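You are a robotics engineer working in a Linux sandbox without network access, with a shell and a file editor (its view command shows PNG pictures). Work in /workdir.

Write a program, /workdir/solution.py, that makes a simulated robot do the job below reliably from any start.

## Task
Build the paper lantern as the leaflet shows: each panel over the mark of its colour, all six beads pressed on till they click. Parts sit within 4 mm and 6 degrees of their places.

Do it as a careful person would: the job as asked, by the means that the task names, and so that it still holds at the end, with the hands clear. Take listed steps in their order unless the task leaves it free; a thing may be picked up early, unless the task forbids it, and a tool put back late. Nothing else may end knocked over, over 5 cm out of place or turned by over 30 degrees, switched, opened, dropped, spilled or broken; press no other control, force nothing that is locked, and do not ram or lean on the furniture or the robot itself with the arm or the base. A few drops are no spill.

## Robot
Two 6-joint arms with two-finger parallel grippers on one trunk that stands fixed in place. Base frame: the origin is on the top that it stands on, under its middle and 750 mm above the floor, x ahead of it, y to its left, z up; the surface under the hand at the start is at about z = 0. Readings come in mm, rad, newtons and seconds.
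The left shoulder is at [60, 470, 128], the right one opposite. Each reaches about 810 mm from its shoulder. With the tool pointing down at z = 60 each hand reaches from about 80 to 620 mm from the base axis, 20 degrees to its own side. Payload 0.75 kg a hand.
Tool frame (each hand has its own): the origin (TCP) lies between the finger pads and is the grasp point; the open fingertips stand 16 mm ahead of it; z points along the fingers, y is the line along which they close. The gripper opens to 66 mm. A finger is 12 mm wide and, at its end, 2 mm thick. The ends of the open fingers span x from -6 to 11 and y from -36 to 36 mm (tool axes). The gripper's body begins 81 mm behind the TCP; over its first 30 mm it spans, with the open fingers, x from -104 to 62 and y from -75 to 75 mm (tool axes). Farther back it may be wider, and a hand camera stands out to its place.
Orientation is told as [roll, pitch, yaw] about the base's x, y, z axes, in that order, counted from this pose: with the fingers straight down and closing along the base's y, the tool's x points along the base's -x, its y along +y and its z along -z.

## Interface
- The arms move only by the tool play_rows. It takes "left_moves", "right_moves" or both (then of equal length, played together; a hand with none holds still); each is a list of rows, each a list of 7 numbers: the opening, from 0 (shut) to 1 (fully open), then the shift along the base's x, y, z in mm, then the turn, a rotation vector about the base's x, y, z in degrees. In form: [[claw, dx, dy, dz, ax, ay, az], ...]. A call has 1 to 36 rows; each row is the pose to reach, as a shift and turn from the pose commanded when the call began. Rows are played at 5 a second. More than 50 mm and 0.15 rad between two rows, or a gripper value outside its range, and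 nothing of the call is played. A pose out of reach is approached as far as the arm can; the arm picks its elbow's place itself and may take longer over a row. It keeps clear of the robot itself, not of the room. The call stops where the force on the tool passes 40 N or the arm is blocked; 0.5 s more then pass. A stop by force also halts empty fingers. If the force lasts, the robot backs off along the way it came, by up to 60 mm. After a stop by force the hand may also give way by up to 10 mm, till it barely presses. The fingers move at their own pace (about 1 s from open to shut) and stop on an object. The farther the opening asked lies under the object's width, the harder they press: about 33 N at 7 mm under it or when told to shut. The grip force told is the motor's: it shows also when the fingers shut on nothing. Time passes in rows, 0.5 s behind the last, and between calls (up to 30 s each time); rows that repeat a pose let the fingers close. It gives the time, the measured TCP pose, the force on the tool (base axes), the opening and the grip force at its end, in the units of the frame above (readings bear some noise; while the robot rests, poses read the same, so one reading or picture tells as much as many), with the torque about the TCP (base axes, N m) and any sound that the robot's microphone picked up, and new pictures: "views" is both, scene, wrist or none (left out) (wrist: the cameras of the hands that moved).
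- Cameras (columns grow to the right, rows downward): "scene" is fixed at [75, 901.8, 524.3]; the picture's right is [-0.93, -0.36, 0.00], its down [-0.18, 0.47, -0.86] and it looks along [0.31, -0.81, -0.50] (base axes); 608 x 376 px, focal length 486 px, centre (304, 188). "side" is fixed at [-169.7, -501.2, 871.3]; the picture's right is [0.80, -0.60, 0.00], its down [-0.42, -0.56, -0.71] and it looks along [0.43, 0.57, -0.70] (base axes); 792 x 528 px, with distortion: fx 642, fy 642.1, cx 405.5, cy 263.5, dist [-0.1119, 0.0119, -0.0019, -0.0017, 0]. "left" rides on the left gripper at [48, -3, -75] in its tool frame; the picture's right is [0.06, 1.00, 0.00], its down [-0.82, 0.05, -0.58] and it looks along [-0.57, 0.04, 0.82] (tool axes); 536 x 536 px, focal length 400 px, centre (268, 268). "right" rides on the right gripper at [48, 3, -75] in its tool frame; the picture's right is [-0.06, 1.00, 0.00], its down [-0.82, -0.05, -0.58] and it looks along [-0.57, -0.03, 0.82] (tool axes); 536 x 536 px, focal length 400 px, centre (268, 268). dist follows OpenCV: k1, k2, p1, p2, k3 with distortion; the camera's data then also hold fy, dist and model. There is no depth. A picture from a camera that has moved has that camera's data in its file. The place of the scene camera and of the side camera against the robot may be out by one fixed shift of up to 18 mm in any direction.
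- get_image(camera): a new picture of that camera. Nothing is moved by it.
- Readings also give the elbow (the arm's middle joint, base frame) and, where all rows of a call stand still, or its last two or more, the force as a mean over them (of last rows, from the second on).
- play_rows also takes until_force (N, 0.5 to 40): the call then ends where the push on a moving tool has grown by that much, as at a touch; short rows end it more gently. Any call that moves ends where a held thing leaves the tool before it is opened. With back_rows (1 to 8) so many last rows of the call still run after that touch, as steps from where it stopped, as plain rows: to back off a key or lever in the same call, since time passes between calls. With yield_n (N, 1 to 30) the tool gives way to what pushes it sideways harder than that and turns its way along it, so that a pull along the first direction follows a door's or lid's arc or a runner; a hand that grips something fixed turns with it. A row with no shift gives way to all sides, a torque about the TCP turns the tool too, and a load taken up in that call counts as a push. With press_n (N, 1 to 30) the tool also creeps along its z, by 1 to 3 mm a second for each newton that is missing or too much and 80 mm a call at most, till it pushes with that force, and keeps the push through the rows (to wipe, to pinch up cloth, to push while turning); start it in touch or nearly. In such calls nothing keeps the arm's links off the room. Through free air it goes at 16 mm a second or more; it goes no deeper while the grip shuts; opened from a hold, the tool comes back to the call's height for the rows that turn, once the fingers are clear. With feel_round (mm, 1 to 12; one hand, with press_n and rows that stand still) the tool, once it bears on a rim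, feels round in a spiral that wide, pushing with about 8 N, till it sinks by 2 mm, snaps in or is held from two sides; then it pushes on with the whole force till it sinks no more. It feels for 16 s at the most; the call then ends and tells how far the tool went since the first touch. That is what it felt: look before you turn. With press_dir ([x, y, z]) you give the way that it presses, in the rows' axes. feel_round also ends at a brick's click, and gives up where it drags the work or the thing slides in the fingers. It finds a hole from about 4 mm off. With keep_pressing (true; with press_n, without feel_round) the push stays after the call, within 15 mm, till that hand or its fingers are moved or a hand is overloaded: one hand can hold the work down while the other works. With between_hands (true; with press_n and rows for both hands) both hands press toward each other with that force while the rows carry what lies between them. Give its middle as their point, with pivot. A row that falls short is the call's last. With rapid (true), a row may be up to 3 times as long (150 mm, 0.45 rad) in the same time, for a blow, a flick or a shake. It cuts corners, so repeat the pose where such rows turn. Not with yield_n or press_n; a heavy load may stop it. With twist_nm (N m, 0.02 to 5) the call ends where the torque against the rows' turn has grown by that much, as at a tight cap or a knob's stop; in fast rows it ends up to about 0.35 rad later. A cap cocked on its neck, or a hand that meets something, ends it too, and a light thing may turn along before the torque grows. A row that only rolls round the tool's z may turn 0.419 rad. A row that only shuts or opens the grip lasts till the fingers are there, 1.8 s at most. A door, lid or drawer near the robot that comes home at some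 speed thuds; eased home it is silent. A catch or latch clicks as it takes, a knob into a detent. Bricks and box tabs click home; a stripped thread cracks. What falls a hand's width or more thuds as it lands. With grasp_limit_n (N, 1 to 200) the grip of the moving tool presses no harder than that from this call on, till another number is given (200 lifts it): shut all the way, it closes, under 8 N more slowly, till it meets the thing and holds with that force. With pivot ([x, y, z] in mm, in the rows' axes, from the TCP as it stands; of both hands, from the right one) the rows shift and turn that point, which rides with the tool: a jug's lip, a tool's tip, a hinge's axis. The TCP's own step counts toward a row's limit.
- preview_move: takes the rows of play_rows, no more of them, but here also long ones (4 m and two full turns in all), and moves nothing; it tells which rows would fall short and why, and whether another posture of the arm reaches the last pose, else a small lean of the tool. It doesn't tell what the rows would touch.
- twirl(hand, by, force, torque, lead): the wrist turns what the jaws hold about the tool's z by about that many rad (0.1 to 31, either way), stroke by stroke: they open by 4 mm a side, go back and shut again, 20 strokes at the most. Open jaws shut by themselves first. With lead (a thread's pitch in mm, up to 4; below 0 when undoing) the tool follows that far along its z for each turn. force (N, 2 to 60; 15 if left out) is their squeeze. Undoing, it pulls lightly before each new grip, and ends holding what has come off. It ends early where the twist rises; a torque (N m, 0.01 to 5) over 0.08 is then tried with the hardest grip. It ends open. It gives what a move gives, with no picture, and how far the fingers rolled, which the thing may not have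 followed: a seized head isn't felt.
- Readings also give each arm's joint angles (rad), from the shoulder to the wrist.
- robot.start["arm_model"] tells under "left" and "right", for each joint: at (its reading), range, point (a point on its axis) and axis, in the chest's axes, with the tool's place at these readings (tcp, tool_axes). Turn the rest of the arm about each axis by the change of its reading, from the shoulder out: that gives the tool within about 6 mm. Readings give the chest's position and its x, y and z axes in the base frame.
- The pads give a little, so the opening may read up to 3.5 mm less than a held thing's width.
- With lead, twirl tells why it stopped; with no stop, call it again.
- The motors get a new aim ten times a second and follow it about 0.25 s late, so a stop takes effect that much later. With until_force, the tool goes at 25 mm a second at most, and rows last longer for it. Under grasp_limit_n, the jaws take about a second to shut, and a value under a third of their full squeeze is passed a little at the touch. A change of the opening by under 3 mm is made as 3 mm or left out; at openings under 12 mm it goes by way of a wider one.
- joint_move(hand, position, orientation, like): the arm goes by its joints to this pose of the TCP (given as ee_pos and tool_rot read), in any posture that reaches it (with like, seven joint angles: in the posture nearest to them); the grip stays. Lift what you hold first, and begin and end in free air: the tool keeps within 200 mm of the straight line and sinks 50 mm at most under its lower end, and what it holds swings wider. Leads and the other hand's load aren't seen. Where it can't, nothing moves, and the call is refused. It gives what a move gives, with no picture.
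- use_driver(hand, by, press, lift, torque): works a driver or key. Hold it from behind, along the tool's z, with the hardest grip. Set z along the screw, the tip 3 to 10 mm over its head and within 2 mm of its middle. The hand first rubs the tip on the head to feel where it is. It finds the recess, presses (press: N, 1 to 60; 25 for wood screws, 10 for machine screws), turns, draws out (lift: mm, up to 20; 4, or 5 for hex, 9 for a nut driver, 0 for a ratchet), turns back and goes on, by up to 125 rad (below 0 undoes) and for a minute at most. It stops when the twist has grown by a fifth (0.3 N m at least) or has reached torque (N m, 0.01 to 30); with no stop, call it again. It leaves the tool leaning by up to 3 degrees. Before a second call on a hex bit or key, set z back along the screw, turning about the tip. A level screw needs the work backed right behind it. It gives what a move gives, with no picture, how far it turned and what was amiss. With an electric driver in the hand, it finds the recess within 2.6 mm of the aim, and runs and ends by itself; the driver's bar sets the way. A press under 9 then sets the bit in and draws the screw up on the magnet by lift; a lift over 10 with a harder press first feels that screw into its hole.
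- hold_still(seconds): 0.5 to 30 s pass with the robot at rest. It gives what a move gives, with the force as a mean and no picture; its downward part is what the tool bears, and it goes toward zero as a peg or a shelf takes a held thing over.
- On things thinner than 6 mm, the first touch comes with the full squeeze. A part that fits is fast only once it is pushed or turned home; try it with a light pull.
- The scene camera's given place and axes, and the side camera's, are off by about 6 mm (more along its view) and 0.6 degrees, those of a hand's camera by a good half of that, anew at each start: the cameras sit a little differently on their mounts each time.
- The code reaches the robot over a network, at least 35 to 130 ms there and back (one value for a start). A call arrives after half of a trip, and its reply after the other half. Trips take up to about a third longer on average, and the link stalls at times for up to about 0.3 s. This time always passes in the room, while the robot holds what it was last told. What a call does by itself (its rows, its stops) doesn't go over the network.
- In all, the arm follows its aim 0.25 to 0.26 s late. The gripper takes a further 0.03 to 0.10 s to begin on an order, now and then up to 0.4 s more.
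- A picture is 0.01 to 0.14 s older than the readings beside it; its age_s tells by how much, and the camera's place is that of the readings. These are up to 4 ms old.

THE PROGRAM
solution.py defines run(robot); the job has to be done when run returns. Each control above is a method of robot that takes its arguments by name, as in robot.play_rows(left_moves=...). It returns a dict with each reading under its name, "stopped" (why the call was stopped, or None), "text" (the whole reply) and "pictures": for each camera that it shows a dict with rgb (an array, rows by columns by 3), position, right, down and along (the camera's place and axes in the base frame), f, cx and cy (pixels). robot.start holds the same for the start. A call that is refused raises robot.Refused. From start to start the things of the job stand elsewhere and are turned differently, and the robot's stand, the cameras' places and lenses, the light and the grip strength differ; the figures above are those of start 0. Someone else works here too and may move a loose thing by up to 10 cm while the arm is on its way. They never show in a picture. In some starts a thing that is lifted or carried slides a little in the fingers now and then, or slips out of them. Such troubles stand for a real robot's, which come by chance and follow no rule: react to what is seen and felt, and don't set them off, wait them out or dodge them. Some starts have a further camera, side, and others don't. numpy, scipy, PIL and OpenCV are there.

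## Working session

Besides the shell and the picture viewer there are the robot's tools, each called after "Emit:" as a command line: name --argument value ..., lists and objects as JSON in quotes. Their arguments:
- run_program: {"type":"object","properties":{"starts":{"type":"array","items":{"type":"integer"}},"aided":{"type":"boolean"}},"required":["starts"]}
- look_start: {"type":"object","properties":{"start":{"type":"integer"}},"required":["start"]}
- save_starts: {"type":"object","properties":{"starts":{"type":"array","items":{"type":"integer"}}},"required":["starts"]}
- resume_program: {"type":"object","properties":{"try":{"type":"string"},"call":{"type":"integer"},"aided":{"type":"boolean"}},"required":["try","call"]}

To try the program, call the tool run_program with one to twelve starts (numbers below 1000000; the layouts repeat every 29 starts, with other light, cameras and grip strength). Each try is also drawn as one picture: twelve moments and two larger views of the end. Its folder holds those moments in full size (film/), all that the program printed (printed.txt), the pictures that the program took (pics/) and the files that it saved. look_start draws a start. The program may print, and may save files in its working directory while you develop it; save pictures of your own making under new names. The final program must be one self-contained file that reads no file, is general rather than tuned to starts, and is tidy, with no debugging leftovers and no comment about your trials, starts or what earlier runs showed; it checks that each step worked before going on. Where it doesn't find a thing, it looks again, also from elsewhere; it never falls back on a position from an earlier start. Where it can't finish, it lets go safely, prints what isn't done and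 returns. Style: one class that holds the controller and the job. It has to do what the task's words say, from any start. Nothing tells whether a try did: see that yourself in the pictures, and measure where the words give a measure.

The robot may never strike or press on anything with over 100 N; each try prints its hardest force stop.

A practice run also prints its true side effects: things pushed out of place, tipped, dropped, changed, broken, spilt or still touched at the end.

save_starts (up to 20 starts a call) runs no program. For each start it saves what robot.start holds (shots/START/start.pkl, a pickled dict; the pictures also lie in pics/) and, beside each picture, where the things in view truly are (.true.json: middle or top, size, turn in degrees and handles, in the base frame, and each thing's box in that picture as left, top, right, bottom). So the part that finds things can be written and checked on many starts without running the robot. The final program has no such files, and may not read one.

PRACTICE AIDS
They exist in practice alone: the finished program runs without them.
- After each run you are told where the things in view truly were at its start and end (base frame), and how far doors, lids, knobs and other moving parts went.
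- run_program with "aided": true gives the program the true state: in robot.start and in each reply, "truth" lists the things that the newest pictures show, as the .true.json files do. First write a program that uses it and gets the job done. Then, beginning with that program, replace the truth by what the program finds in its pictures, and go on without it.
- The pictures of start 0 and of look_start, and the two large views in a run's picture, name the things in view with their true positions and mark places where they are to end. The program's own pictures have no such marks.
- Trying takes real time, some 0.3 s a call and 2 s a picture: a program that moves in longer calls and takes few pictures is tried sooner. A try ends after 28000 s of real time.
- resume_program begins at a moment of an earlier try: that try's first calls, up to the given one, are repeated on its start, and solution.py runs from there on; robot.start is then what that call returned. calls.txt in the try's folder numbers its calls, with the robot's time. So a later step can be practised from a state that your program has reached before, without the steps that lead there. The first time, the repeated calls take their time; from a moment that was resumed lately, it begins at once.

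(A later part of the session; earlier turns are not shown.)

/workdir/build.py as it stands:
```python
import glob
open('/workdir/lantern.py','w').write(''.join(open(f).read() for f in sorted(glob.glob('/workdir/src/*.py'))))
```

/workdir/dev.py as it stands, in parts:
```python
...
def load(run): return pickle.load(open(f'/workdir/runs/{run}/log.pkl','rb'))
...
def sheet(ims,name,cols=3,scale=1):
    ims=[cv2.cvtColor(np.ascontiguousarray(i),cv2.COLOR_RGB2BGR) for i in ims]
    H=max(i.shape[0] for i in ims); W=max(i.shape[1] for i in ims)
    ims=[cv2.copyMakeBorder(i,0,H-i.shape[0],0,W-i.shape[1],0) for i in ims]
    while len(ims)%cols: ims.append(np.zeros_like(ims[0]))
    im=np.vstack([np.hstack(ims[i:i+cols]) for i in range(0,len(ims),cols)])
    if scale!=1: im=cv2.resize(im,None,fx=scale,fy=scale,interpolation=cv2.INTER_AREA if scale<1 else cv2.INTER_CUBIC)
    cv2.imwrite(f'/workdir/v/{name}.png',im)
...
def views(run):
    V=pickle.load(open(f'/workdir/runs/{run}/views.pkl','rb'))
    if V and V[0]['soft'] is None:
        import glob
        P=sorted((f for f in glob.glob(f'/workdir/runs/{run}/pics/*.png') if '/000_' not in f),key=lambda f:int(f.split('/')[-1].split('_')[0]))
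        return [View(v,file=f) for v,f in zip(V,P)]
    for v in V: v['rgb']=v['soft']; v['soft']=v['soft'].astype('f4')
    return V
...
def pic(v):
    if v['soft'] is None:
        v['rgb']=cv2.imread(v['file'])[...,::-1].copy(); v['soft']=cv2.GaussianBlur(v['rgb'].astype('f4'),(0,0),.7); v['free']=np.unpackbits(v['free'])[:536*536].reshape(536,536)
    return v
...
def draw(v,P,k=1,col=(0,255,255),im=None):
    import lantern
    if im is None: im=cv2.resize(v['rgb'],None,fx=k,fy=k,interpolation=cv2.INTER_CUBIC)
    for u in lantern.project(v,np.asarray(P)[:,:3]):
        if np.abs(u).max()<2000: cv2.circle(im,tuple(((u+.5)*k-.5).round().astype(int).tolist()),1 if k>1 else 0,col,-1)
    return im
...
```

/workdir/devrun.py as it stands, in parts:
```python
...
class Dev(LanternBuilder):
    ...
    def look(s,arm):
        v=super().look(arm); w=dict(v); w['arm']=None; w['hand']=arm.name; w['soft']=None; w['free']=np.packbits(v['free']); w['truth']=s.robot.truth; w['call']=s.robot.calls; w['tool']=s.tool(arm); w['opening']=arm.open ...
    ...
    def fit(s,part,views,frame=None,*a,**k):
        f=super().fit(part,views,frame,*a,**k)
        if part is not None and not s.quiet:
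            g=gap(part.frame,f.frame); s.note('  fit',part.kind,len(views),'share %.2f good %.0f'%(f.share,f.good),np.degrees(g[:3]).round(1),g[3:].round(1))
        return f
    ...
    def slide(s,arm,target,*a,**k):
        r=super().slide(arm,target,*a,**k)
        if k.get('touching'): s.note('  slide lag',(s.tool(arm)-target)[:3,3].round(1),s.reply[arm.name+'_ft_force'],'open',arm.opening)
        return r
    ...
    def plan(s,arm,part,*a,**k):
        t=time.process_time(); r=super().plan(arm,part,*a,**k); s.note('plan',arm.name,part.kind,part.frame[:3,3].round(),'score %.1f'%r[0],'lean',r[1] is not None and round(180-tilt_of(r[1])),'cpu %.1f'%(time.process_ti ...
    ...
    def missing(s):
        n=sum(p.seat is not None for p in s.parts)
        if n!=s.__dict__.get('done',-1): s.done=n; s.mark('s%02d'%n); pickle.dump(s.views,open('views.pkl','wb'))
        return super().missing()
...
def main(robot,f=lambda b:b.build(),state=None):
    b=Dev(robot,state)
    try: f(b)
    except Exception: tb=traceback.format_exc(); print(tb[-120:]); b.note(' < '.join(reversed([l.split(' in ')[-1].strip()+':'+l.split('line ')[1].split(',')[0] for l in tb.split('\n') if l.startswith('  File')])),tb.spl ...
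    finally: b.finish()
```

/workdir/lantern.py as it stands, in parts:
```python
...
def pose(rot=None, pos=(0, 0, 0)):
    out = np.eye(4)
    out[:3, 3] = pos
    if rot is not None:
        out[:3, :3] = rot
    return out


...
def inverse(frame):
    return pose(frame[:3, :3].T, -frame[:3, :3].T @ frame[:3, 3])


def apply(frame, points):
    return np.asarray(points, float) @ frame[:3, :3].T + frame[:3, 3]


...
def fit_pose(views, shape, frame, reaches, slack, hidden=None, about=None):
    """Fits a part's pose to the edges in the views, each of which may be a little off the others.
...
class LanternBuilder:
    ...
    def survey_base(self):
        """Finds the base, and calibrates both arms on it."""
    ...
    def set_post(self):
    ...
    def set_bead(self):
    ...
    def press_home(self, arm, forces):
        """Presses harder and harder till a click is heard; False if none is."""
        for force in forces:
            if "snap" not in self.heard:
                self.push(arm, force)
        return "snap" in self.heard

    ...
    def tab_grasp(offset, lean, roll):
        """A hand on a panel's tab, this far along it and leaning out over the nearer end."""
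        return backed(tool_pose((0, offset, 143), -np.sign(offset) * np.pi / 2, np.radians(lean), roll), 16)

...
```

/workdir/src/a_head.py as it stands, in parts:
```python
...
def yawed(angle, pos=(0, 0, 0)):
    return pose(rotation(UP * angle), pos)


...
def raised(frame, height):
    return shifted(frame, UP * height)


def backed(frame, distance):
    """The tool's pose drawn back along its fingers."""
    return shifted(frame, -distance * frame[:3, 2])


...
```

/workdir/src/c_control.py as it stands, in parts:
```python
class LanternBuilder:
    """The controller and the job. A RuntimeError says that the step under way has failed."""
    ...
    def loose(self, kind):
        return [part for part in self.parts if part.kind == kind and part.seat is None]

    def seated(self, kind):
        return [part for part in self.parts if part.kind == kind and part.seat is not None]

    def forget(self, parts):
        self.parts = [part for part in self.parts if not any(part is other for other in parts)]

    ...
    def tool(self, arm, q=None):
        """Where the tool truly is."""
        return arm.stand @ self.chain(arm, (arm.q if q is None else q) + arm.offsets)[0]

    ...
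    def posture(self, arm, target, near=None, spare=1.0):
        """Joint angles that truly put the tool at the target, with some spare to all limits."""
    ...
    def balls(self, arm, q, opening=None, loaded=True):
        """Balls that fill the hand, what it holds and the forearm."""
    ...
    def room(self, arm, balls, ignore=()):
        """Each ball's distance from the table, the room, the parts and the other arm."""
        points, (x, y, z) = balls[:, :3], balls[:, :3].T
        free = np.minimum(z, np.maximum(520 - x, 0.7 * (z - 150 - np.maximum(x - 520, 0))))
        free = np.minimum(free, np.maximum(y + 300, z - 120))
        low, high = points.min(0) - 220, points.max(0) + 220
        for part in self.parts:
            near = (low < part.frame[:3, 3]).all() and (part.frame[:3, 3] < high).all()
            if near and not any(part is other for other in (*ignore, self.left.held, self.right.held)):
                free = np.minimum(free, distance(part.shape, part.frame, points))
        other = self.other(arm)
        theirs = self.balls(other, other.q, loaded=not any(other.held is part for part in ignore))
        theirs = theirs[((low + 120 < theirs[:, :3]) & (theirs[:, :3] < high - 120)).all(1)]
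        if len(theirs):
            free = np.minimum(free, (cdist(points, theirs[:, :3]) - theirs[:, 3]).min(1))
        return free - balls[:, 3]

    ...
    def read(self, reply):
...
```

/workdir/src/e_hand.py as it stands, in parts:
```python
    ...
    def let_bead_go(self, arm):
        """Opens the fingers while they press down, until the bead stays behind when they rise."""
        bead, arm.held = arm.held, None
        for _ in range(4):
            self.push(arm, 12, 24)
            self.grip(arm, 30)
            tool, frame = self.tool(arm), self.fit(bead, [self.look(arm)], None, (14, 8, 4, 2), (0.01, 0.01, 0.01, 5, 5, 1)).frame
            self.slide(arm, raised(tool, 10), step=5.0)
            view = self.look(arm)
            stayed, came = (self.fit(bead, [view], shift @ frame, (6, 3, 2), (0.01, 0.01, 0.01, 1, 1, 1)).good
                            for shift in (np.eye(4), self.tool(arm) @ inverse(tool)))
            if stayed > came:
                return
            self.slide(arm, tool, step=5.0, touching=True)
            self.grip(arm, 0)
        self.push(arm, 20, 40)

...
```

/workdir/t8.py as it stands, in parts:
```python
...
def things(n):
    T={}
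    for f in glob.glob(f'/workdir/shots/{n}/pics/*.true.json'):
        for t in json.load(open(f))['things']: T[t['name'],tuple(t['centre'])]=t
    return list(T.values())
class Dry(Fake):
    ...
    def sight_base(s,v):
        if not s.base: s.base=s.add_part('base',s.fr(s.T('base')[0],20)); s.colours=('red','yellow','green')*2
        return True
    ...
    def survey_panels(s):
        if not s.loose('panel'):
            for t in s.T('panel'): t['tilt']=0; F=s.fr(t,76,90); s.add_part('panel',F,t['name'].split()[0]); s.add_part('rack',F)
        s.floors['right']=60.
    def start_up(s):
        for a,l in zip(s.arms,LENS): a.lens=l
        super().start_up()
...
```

```bash
cd /workdir; sed -e 's/^for n in map.*/if __name__=="__main__":\n  pass\nfor n in map(int,sys.argv[1:]) if __name__=="__main__" else []:/' -i t8.py; cat > t10.py <<'E'
from t8 import *
for n in range(29):
    st=pickle.load(open(f'/workdir/shots/{n}/start.pkl','rb')); b=Dry(Record(start=st,Refused=KeyboardInterrupt)); b.things=things(n); b.n=n
    b.start_up(); b.sight_base(None); b.floors['middle']=30; b.survey_panels(); out=[]
    for col in ('red','red','yellow','yellow','green','green'):
        plans=[(*b.plan(b.right,p,[(abs(lean-50),[yawed(t)@b.tab_grasp(-21,lean,np.pi)]) for lean in (50,58,44)],None),p,t) for p in b.loose('panel') for t in (0,np.pi) if p.colour==col]
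        if not plans: continue
        s,g,p,t=max(plans,key=lambda p:p[0]); out.append('%.0f'%s)
        if s<-8:
            print(n,col,p.frame[:3,3],[(q.colour,q.frame[:2,3]) for q in b.loose('panel')] if s<-99 else '')
            for t in (0,np.pi):
              for back in (0,20,50):
                T=backed(p.frame@yawed(t)@b.tab_grasp(-21,50,np.pi),back); q=b.posture(b.right,T)
                if q is not None:
                    B=b.balls(b.right,q,26,False); r=b.room(b.right,B,(p,)); print('    ',t,back,q,r.min().round(1),B[r.argmin()])
        b.forget([p])
    print(n,out)
E
python3 t10.py 2>&1 | cut -c1-200
```

```text
0 ['5', '-1', '8', '0', '9', '2']
1 ['6', '-2', '8', '1', '9', '4']
2 ['5', '-3', '8', '1', '8', '-5']
3 ['5', '-6', '8', '0', '9', '-5']
4 ['5', '-2', '8', '-0', '8', '0']
5 ['5', '-1', '8', '0', '9', '7']
6 ['5', '-2', '8', '-0', '9', '-6']
7 ['6', '-4', '8', '-0', '8', '-0']
8 ['5', '-2', '8', '1', '9', '3']
9 ['5', '-5', '8', '0', '8', '-6']
10 ['5', '-2', '8', '0', '9', '-4']
11 green [ 482. -131.    8.] 
     0 0 [0.34 0.4  1.48 0.93 1.16 1.5 ] 3.1 [ 490.94 -301.64  168.41   26.  ]
     0 20 [0.31 0.38 1.47 0.92 1.2  1.51] 2.3 [ 491.74 -316.94  181.27   26.  ]
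     0 50 [0.26 0.34 1.46 0.91 1.27 1.52] 9.4 [ 492.95 -339.89  200.55   26.  ]
11 ['5', '-8', '8', '-0', '9', '-11']
12 red [481. -59.   8.] 
     0 0 [0.48 0.49 1.34 0.91 1.06 1.66] 3.8 [ 506.65 -120.24  170.47   10.5 ]
     0 20 [0.46 0.45 1.35 0.9  1.1  1.66] 6.5 [ 487.5  -245.08  181.27   26.  ]
     0 50 [0.41 0.41 1.36 0.89 1.16 1.66] 9.4 [ 488.3  -268.05  200.55   26.  ]
12 green [ 484. -149.    8.] 
     0 0 [0.3  0.38 1.51 0.94 1.16 1.48] 3.8 [ 509.65 -210.24  170.47   10.5 ]
     0 20 [0.27 0.35 1.51 0.92 1.21 1.49] 3.5 [ 490.5  -335.08  181.27   26.  ]
     0 50 [0.22 0.32 1.49 0.91 1.27 1.5 ] 9.4 [ 491.3  -358.05  200.55   26.  ]
12 ['5', '-8', '8', '0', '9', '-10']
13 green [ 473. -142.    8.] 
     0 0 [0.32 0.39 1.49 0.93 1.21 1.46] 3.1 [ 490.86 -311.94  168.41   26.  ]
     0 20 [0.29 0.37 1.48 0.92 1.25 1.46] 1.5 [ 492.46 -327.17  181.27   26.  ]
     0 50 [0.24 0.34 1.46 0.9  1.32 1.47] 9.4 [ 494.86 -350.03  200.55   26.  ]
13 ['5', '-4', '8', '1', '9', '-11']
14 ['5', '-1', '8', '0', '9', '4']
15 ['5', '-1', '8', '0', '9', '8']
16 ['5', '-7', '8', '0', '9', '-6']
17 ['5', '-5', '8', '0', '9', '-3']
18 red [489. -35.   8.] 
     0 0 [0.53 0.53 1.26 0.89 1.03 1.74] 2.0 [510.   -85.53 164.03   8.  ]
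     0 20 [0.5  0.49 1.28 0.88 1.06 1.74] 5.0 [ 489.   -221.19  181.27   26.  ]
     0 50 [0.46 0.44 1.3  0.88 1.11 1.73] 9.4 [ 489.   -244.18  200.55   26.  ]
18 green [ 489. -125.    8.] 
     0 0 [0.35 0.4  1.48 0.93 1.11 1.55] 2.0 [ 510.   -175.53  164.03    8.  ]
     0 20 [0.32 0.37 1.48 0.92 1.15 1.55] 5.0 [ 489.   -311.19  181.27   26.  ]
     0 50 [0.27 0.33 1.48 0.91 1.21 1.56] 9.4 [ 489.   -334.18  200.55   26.  ]
18 ['5', '-10', '8', '0', '9', '-10']
19 ['5', '-3', '8', '-1', '9', '-3']
20 ['5', '-7', '8', '-0', '8', '-6']
21 ['5', '-5', '8', '0', '9', '-6']
22 red [489. -35.   8.] 
     0 0 [0.53 0.53 1.26 0.89 1.03 1.74] 2.0 [510.   -85.53 164.03   8.  ]
     0 20 [0.5  0.49 1.28 0.88 1.06 1.74] 5.0 [ 489.   -221.19  181.27   26.  ]
     0 50 [0.46 0.44 1.3  0.88 1.11 1.73] 9.4 [ 489.   -244.18  200.55   26.  ]
22 green [ 489. -125.    8.] 
     0 0 [0.35 0.4  1.48 0.94 1.1  1.55] 2.0 [ 510.   -175.53  164.03    8.  ]
     0 20 [0.32 0.37 1.48 0.92 1.15 1.55] 5.0 [ 489.   -311.19  181.27   26.  ]
     0 50 [0.27 0.33 1.48 0.91 1.21 1.56] 9.4 [ 489.   -334.18  200.55   26.  ]
22 ['5', '-10', '8', '0', '9', '-10']
23 green [ 482. -103.    8.] [('green', array([ 482., -103.]))]
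     0 0 [0.39 0.45 1.41 0.92 1.14 1.55] 0.1 [ 493.92 -273.46  168.41   26.  ]
     0 20 [0.36 0.42 1.41 0.91 1.18 1.56] -1.0 [ 494.99 -288.74  181.27   26.  ]
     0 50 [0.32 0.38 1.4  0.9  1.25 1.56] 9.4 [ 496.59 -311.67  200.55   26.  ]
23 ['5', '-8', '8', '1', '9', '-inf']
24 red [489. -35.   8.] 
     0 0 [0.53 0.53 1.26 0.89 1.03 1.74] 2.0 [510.   -85.53 164.03   8.  ]
     0 20 [0.5  0.49 1.28 0.88 1.06 1.74] 5.0 [ 489.   -221.19  181.27   26.  ]
     0 50 [0.46 0.44 1.3  0.88 1.11 1.73] 9.4 [ 489.   -244.18  200.55   26.  ]
24 green [ 489. -125.    8.] 
     0 0 [0.35 0.4  1.48 0.94 1.1  1.55] 2.0 [ 510.   -175.53  164.03    8.  ]
     0 20 [0.32 0.37 1.48 0.92 1.15 1.55] 5.0 [ 489.   -311.19  181.27   26.  ]
     0 50 [0.27 0.33 1.48 0.91 1.21 1.56] 9.4 [ 489.   -334.18  200.55   26.  ]
24 ['5', '-10', '8', '0', '9', '-10']
25 green [471. -88.   8.] 
     0 0 [0.43 0.45 1.4  0.92 1.15 1.56] 5.1 [ 488.86 -257.94  168.41   26.  ]
     0 20 [0.4  0.42 1.4  0.91 1.19 1.56] 3.5 [ 490.46 -273.17  181.27   26.  ]
     0 50 [0.35 0.39 1.39 0.9  1.25 1.57] 9.4 [ 492.86 -296.03  200.55   26.  ]
25 ['6', '-4', '8', '0', '9', '-9']
26 green [ 477. -138.    8.] 
     0 0 [0.33 0.4  1.48 0.93 1.19 1.47] 2.1 [ 491.89 -308.22  168.41   26.  ]
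     0 20 [0.29 0.38 1.47 0.92 1.24 1.48] 0.8 [ 493.23 -323.49  181.27   26.  ]
     0 50 [0.24 0.35 1.45 0.9  1.31 1.49] 9.4 [ 495.23 -346.38  200.55   26.  ]
26 ['5', '-6', '8', '-0', '9', '-15']
27 ['6', '-4', '8', '0', '9', '-2']
28 ['5', '-4', '8', '0', '9', '-3']
```

```bash
cd /workdir; cat > t10.py <<'E'
from dev import *
import lantern
from lantern import *
ims=[]
for n in (18,23,26,12):
    st=pickle.load(open(f'/workdir/shots/{n}/start.pkl','rb')); p=st['pictures']['scene']
    v=dict(rgb=p['rgb'],cam=pose(np.c_[p['right'],p['down'],p['along']],p['position']),f=p['f'],middle=np.array([p['cx'],p['cy']]))
    im=draw(v,[(520,y,0) for y in range(-500,700,10)],1,(255,0,0)); im=draw(v,[(520,y,150) for y in range(-500,700,10)],1,(0,0,255),im)
    ims.append(im[:,:400])
sheet(ims,'a',2,1.3)
E
python3 t10.py
```

```text
(no output)
```

View /workdir/v/a.png

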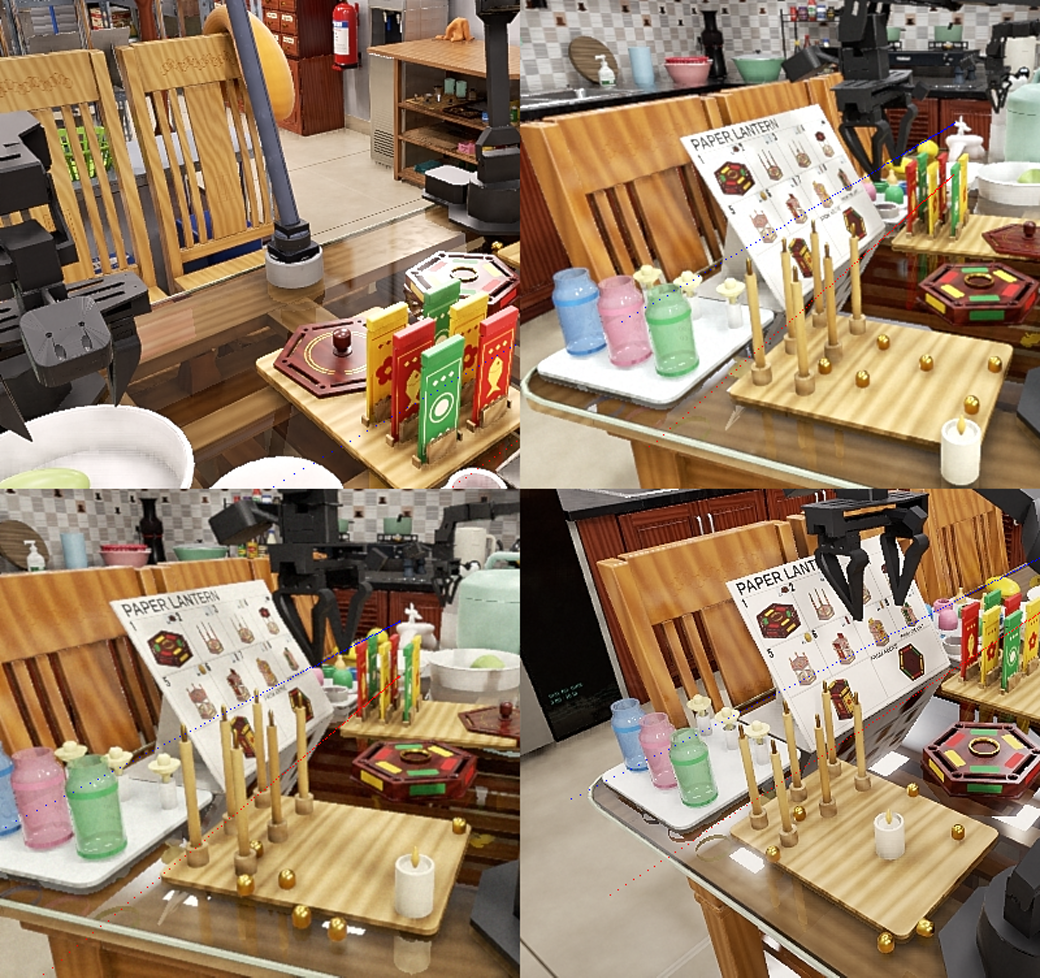

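```bash
cd /workdir; sed -i 's/np.maximum(520 - x, 0.7 \* (z - 150 - np.maximum(x - 520, 0)))/np.maximum(530 - x, 0.7 * (z - 140 - np.maximum(x - 530, 0)))/' src/c_control.py; python3 build.py; cat > solution.py <<'E'
import sys; sys.path.insert(0,'/workdir')
from devrun import *
def job(b):
    L=b.left; L.command=L.q+L.sag; L.lead=np.zeros(6)
    while len(b.seated('bead'))<5: b.set_bead(); b.missing()
    b.press_home0=b.press_home
    import types
    n=[0]
    def ph(arm,forces):
        n[0]+=1
        return False if n[0]==1 else LanternBuilder.press_home(b,arm,forces)
    b.press_home=ph
    try: b.set_bead()
    finally: del b.press_home,b.press_home0
def run(robot): main(robot,job,'027_start2/s09.pkl')
E
```

```text
(no output)
```

Emit:
resume_program --try "027_start2" --call 330 --aided true

```text
start 2: the program ran to its end; ended at 936 s after 228 calls; force stops 0; side effects: none; picture: runs/032_start2/film.png
truly, at the start (base frame, mm): lantern base middle [285.0, 129.0, 20.0], turned -83.0 degrees; bamboo post middle [470.0, 455.0, 90.0], turned -90.0 degrees; bamboo post middle [470.0, 380.0, 90.0], turned -90.0 degrees; bamboo post middle [470.0, 305.0, 90.0], turned -90.0 degrees; bamboo post middle [410.0, 455.0, 90.0], turned -90.0 degrees; bamboo post middle [410.0, 380.0, 90.0], turned -90.0 degrees; bamboo post middle [410.0, 305.0, 90.0], turned -90.0 degrees; battery candle middle [215.0, 424.0, 42.0], turned 81.0 degrees; lantern roof middle [184.0, -151.0, 30.0], turned -151.0 degrees; red lantern panel middle [469.0, -110.0, 84.0], turned -87.0 degrees; yellow lantern panel middle [423.0, -113.0, 84.0], turned -87.0 degrees; green lantern panel middle [377.0, -115.0, 84.0], turned -87.0 degrees; red lantern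 panel middle [429.0, -202.0, 84.0], turned -87.0 degrees; yellow lantern panel middle [383.0, -205.0, 84.0], turned -87.0 degrees; green lantern panel middle [475.0, -200.0, 84.0], turned -87.0 degrees; gold bead middle [272.0, 344.0, 18.0], turned -105.0 degrees
truly, at the end (base frame, mm): lantern base middle [285.0, 129.0, 20.0], turned -83.0 degrees; bamboo post middle [276.0, 210.0, 90.0], turned -136.0 degrees; bamboo post middle [351.0, 178.0, 90.0], turned -133.0 degrees; bamboo post middle [361.0, 96.0, 90.0], turned -130.0 degrees; bamboo post middle [210.0, 162.0, 90.0], turned -155.0 degrees; bamboo post middle [220.0, 80.0, 90.0], turned -138.0 degrees; bamboo post middle [295.0, 47.0, 90.0], turned -143.0 degrees; battery candle middle [286.0, 128.0, 66.0], turned -47.0 degrees; lantern roof middle [285.0, 129.0, 174.0], turned -143.0 degrees; red lantern panel middle [469.0, -110.0, 84.0], turned -87.0 degrees; yellow lantern panel middle [423.0, -113.0, 84.0], turned -87.0 degrees; green lantern panel middle [377.0, -115.0, 84.0], turned -87.0 degrees; red lantern panel middle [429.0, -202.0, 84.0], turned -87.0 degrees; yellow lantern panel middle [383.0, -205.0, 84.0], turned -87.0 degrees; green lantern panel middle [475.0, -200.0, 84.0], turned -87.0 degrees; gold bead middle [295.0, 47.0, 170.0], turned -120.0 degrees
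```

```bash
cd /workdir; grep -v "settle\|slide lag" runs/032_start2/dbg.txt | cut -c1-110 | (head -22; echo ...; tail -42)
```

```text
[339 t572 v3] identify bead True [215.  328.8   7.9] tilt 0
[341 t572 v3] plan left bead [215. 329.   8.] score -1.8 lean 0 cpu 1.8
[344 t579 v4]   fit bead 1 share 0.57 good 34 [-0.3 -0.6 -0. ] [ 0.1 -0.1 -0.2]
[348 t585 v4]   grip left 0 -> 16.6 33.9
[351 t591 v5]   fit roof 1 share 0.58 good 58 [ 0. -0. -0.] [-0.3 -0.7  0.1]
[351 t591 v5]   hold bead 1 share 0.81 good 31 [ 0.  -0.   0.2] [ 1.  -0.9 -0.3] open 16.6
[357 t600 v5]   push 14 [ 37.4 -73.1   9.3] [4.8, -5.6, 2.9] open 16.6
[359 t604 v5]   push 20 [ 35.7 -74.2   9.4] [4.4, -4.6, 0.6] open 16.6
EVT 360 605.7 None ['heard: snap']
[361 t607 v5]   push 26 [ 35.5 -73.    8.1] [0.1, 1.1, -0.9] open 16.6
[363 t612 v5]   grip left 24 -> 23.5 0.1
[364 t613 v5]   push 12 [361.95  91.35 178.86] [0.5, 0.3, -0.5] open 23.5
[365 t614 v5]   grip left 30 -> 29.6 0.0
[366 t614 v6]   fit bead 1 share 0.44 good 27 [ 0. -0. -0.] [-2.1 -0.6  0. ]
[368 t616 v7]   fit bead 1 share 0.43 good 26 [ 0.1  0.  -0. ] [-2.  -0.6  0.2]
[368 t616 v7]   fit bead 1 share 0.06 good 4 [-0.   0.   0.1] [-1.7 -0.7 13.4]
[370 t618 v8]   fit bead 1 share 0.46 good 27 [-0.1 -0.1 -0. ] [-1.7 -1.4 -1.3]
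[370 t618 v8] CHECKPOINT s10
[376 t632 v11] identify bead True [314.1 454.6   7.7] tilt 0
[376 t632 v11] plan left bead [314. 455.   8.] score -1.7 lean 0 cpu 2.2
[378 t640 v12]   fit bead 1 share 0.71 good 42 [-0.1 -0.6  0. ] [ 0.3 -0.1 -0.1]
[381 t644 v12]   grip left 0 -> 16.6 33.2
...
```

```bash
cd /workdir; grep -v "settle\|slide lag" runs/032_start2/dbg.txt | cut -c1-110 | tail -24; grep "fit bead 1" runs/032_start2/dbg.txt | awk '{printf "%s ", $8}'
```

```text
[519 t882 v43]   grip left 0 -> 16.0 32.4
[522 t890 v44]   fit roof 1 share 0.69 good 83 [-0.  -0.  -0.2] [-0.1 -0.1  0. ]
[522 t890 v44]   hold bead 1 share 0.50 good 18 [0.  0.5 0.2] [-0.3 -1.   0.1] open 16.0
[529 t901 v44]   grip left 24 -> 23.9 0.1
[530 t902 v44]   push 12 [277.54 211.98 176.25] [-0.1, 0.1, 1.0] open 23.9
[531 t903 v44]   grip left 30 -> 29.8 0.0
[532 t903 v45]   fit bead 1 share 0.30 good 18 [-0.  0. -0.] [0.6 2.8 0.2]
[534 t904 v46]   fit bead 1 share 0.02 good 1 [-0.  0. -0.] [0.6 2.8 0.2]
[534 t904 v46]   fit bead 1 share 0.07 good 4 [0.4 0.2 0. ] [-0.8  3.3 12.6]
[536 t907 v46]   grip left 0 -> 15.3 32.7
[538 t910 v46]   grip left 24 -> 23.9 0.1
[539 t912 v46]   push 12 [277.05 207.19 176.42] [2.4, -1.9, 1.3] open 24.1
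[540 t913 v46]   grip left 30 -> 30.2 0.1
[541 t913 v47]   fit bead 1 share 0.46 good 22 [ 0.1  0.1 -0. ] [3.4 0.2 1.3]
[543 t915 v48]   fit bead 1 share 0.08 good 4 [ 0.1  0.1 -0. ] [3.2 0.3 1.4]
[543 t915 v48]   fit bead 1 share 0.04 good 2 [ 0.1 -0.3  0.1] [ 5.1 -0.6 12.3]
[545 t917 v49]   fit bead 1 share 0.48 good 28 [-0.1 -0.1 -0. ] [-0.1 -1.2 -0.4]
[546 t917 v50]   fit bead 1 share 0.55 good 32 [-0. -0.  0.] [-0.2 -1.1 -0.2]
[547 t918 v50]   grip left 0 -> 0.0 24.4
[554 t929 v50]   push 20 [279.95 207.97 196.79] [-0.6, 0.3, -0.2] open 0.0
EVT 555 931.4 None ['heard: snap']
[556 t933 v50]   push 30 [277.55 208.14 195.88] [-2.4, 3.0, -2.8] open 0.0
[558 t936 v50]   grip left 27.0 -> 27.1 0.1
[558 t936 v50] CHECKPOINT end
0.57 0.44 0.43 0.06 0.46 0.71 0.53 0.08 0.04 0.68 0.54 0.56 0.02 0.06 0.57 0.06 0.02 0.61 0.54 0.59 0.09 0.49 0.08 0.41 0.52 0.30 0.02 0.07 0.46 0.08 0.04 0.48 0.55 
```

```bash
cd /workdir; grep -n "fit bead 1" runs/032_start2/dbg.txt | cut -c1-100 | sed -n '6,12p'; cat > t10.py <<'E'
from dev import *
import lantern
from lantern import *
V=views('032_start2'); ims=[]
for k in (13,14,44,45,46,47):
    v=pic(V[k]); ims.append(v['rgb'][130:400,130:400]); print(k,v['tool'][:3,3],v['opening'])
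sheet(ims,'a',4,1.0)
E
python3 t10.py
```

```text
26:[378 t640 v12]   fit bead 1 share 0.71 good 42 [-0.1 -0.6  0. ] [ 0.3 -0.1 -0.1]
42:[400 t675 v14]   fit bead 1 share 0.53 good 26 [-0.   0.1  0. ] [3.1 0.2 0.4]
43:[402 t677 v15]   fit bead 1 share 0.08 good 5 [-0.   0.1  0. ] [3.1 0.2 0.5]
44:[402 t677 v15]   fit bead 1 share 0.04 good 2 [ 0.2  0.2 -0. ] [ 4.3 -0.1 11.1]
45:[404 t679 v16]   fit bead 1 share 0.68 good 40 [0.  0.2 0. ] [ 0.8 -0.7  0.2]
49:[412 t702 v20]   fit bead 1 share 0.54 good 32 [-0.  -0.3  0. ] [ 0.2 -0.1 -0.2]
65:[435 t738 v22]   fit bead 1 share 0.56 good 26 [-0.  0.  0.] [-0.2  3.3 -0.1]
13 [223.35  75.01 176.62] 29.4
14 [223.72  74.81 187.39] 29.6
44 [277.61 212.27 176.82] 29.8
45 [276.36 212.86 189.42] 29.8
46 [277.42 207.44 176.65] 30.2
47 [278.11 206.75 187.59] 30.2
```

View /workdir/v/a.png

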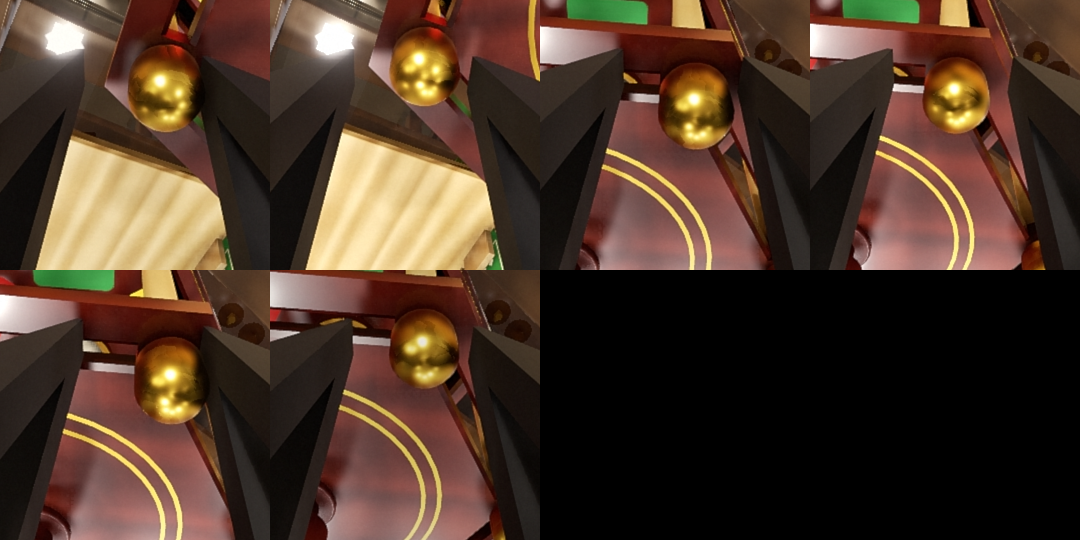

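```bash
cd /workdir; ls runs | tail -6 | tr '\n' ' '; cat > t10.py <<'E'
from dev import *
import lantern
from lantern import *
def test(a,b,c):
    a,b=pic(a),pic(b); T0,T1=a['tool'],b['tool']
    F=max((fit_pose([a],bead_model,pose(None,c+T0[:3,:3]@(0,y,0)),(14,8,4,2),(.01,.01,.01,5,5,1)) for y in (0,-4,4)),key=lambda f:f.good)
    r=[fit_pose([b],bead_model,s@F.frame,(16,10,6,3,2),(.01,.01,.01,4,4,.3)) for s in (np.eye(4),T1@inverse(T0))]
    r2=fit_pose([b],bead_model,T1@inverse(T0)@F.frame,(8,4,2),(.01,.01,.01,2,2,2))
    print('rise %.0f'%(T1-T0)[2,3],'%.2f'%F.share,['%.2f'%f.share for f in r],'%.2f'%r2.share,(r[0].frame-F.frame)[:3,3].round(1),(r[1].frame-T1@inverse(T0)@F.frame)[:3,3].round(1))
for run in ('032_start2','028_start2','029_start2','030_start2'):
    try: V=views(run)
    except Exception as e: continue
    print(run,len(V))
    for a,b in zip(V,V[1:]):
        d=(b['tool']-a['tool'])[:3,3]
        if 5<d[2]<25 and np.linalg.norm(d[:2])<4 and a['tool'][2,3]<185 and a['opening']>20:
            c=apply(a['tool'],(0,0,19)); c[2]=159.5; test(a,b,c)
E
python3 t10.py
```

```text
027_start2 028_start2 029_start2 030_start2 031_start2 032_start2 032_start2 50
rise 13 0.47 ['0.45', '0.07'] 0.11 [ 0.2 -0.1 -0. ] [0.3 0.1 0. ]
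rise 11 0.51 ['0.42', '0.08'] 0.03 [-2.2 -0.4  0. ] [-2.6  0.7 -0. ]
rise 11 0.60 ['0.57', '0.16'] 0.06 [-0.2 -3.2  0. ] [-5.5 -0.  -0. ]
rise 11 0.69 ['0.59', '0.20'] 0.05 [ 0.2 -4.6 -0. ] [-4.4 -0.4  0. ]
rise 12 0.47 ['0.44', '0.15'] 0.05 [-3.4 -2.7  0.1] [-3. -1. -0.]
rise 13 0.40 ['0.64', '0.16'] 0.14 [-0.5 -3.5  0. ] [-0.3 -1.5  0. ]
rise 11 0.33 ['0.37', '0.06'] 0.00 [-3.9 -1.   0.1] [ 0.7 -0.7  0. ]
030_start2 8
rise 7 0.58 ['0.44', '0.28'] 0.15 [ 0.1 -0.5 -0. ] [-2.9  2.3 -0. ]
```

```bash
cd /workdir; python3 - <<'E'
def sub(f,a,b,n=1):
    s=open(f).read(); assert s.count(a)>=1,(f,a); open(f,'w').write(s.replace(a,b) if n==0 else s.replace(a,b,n))
e='src/e_hand.py'
s=open(e).read(); i=s.index("            tool, frame = self.tool(arm), self.fit(bead"); j=s.index("            if stayed > came")
s=s[:i]+'''            tool, search = self.tool(arm), ((16, 10, 6, 3, 2), (0.01, 0.01, 0.01, 4, 4, 0.3))
            frame = self.fit(bead, [self.look(arm)], None, *search).frame
            self.slide(arm, raised(tool, 12), step=5.0)
            view = self.look(arm)
            stayed, came = (self.fit(bead, [view], shift @ frame, *search).share
                            for shift in (np.eye(4), self.tool(arm) @ inverse(tool)))
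'''+s[j:]
open(e,'w').write(s)
E
python3 build.py; cat > solution.py <<'E'
import sys; sys.path.insert(0,'/workdir')
from devrun import *
def job(b):
    b.start_up(); b.survey_base()
    while len(b.seated('post'))<6: b.set_post(); b.missing()
def run(robot): main(robot,job)
E
```

```text
(no output)
```

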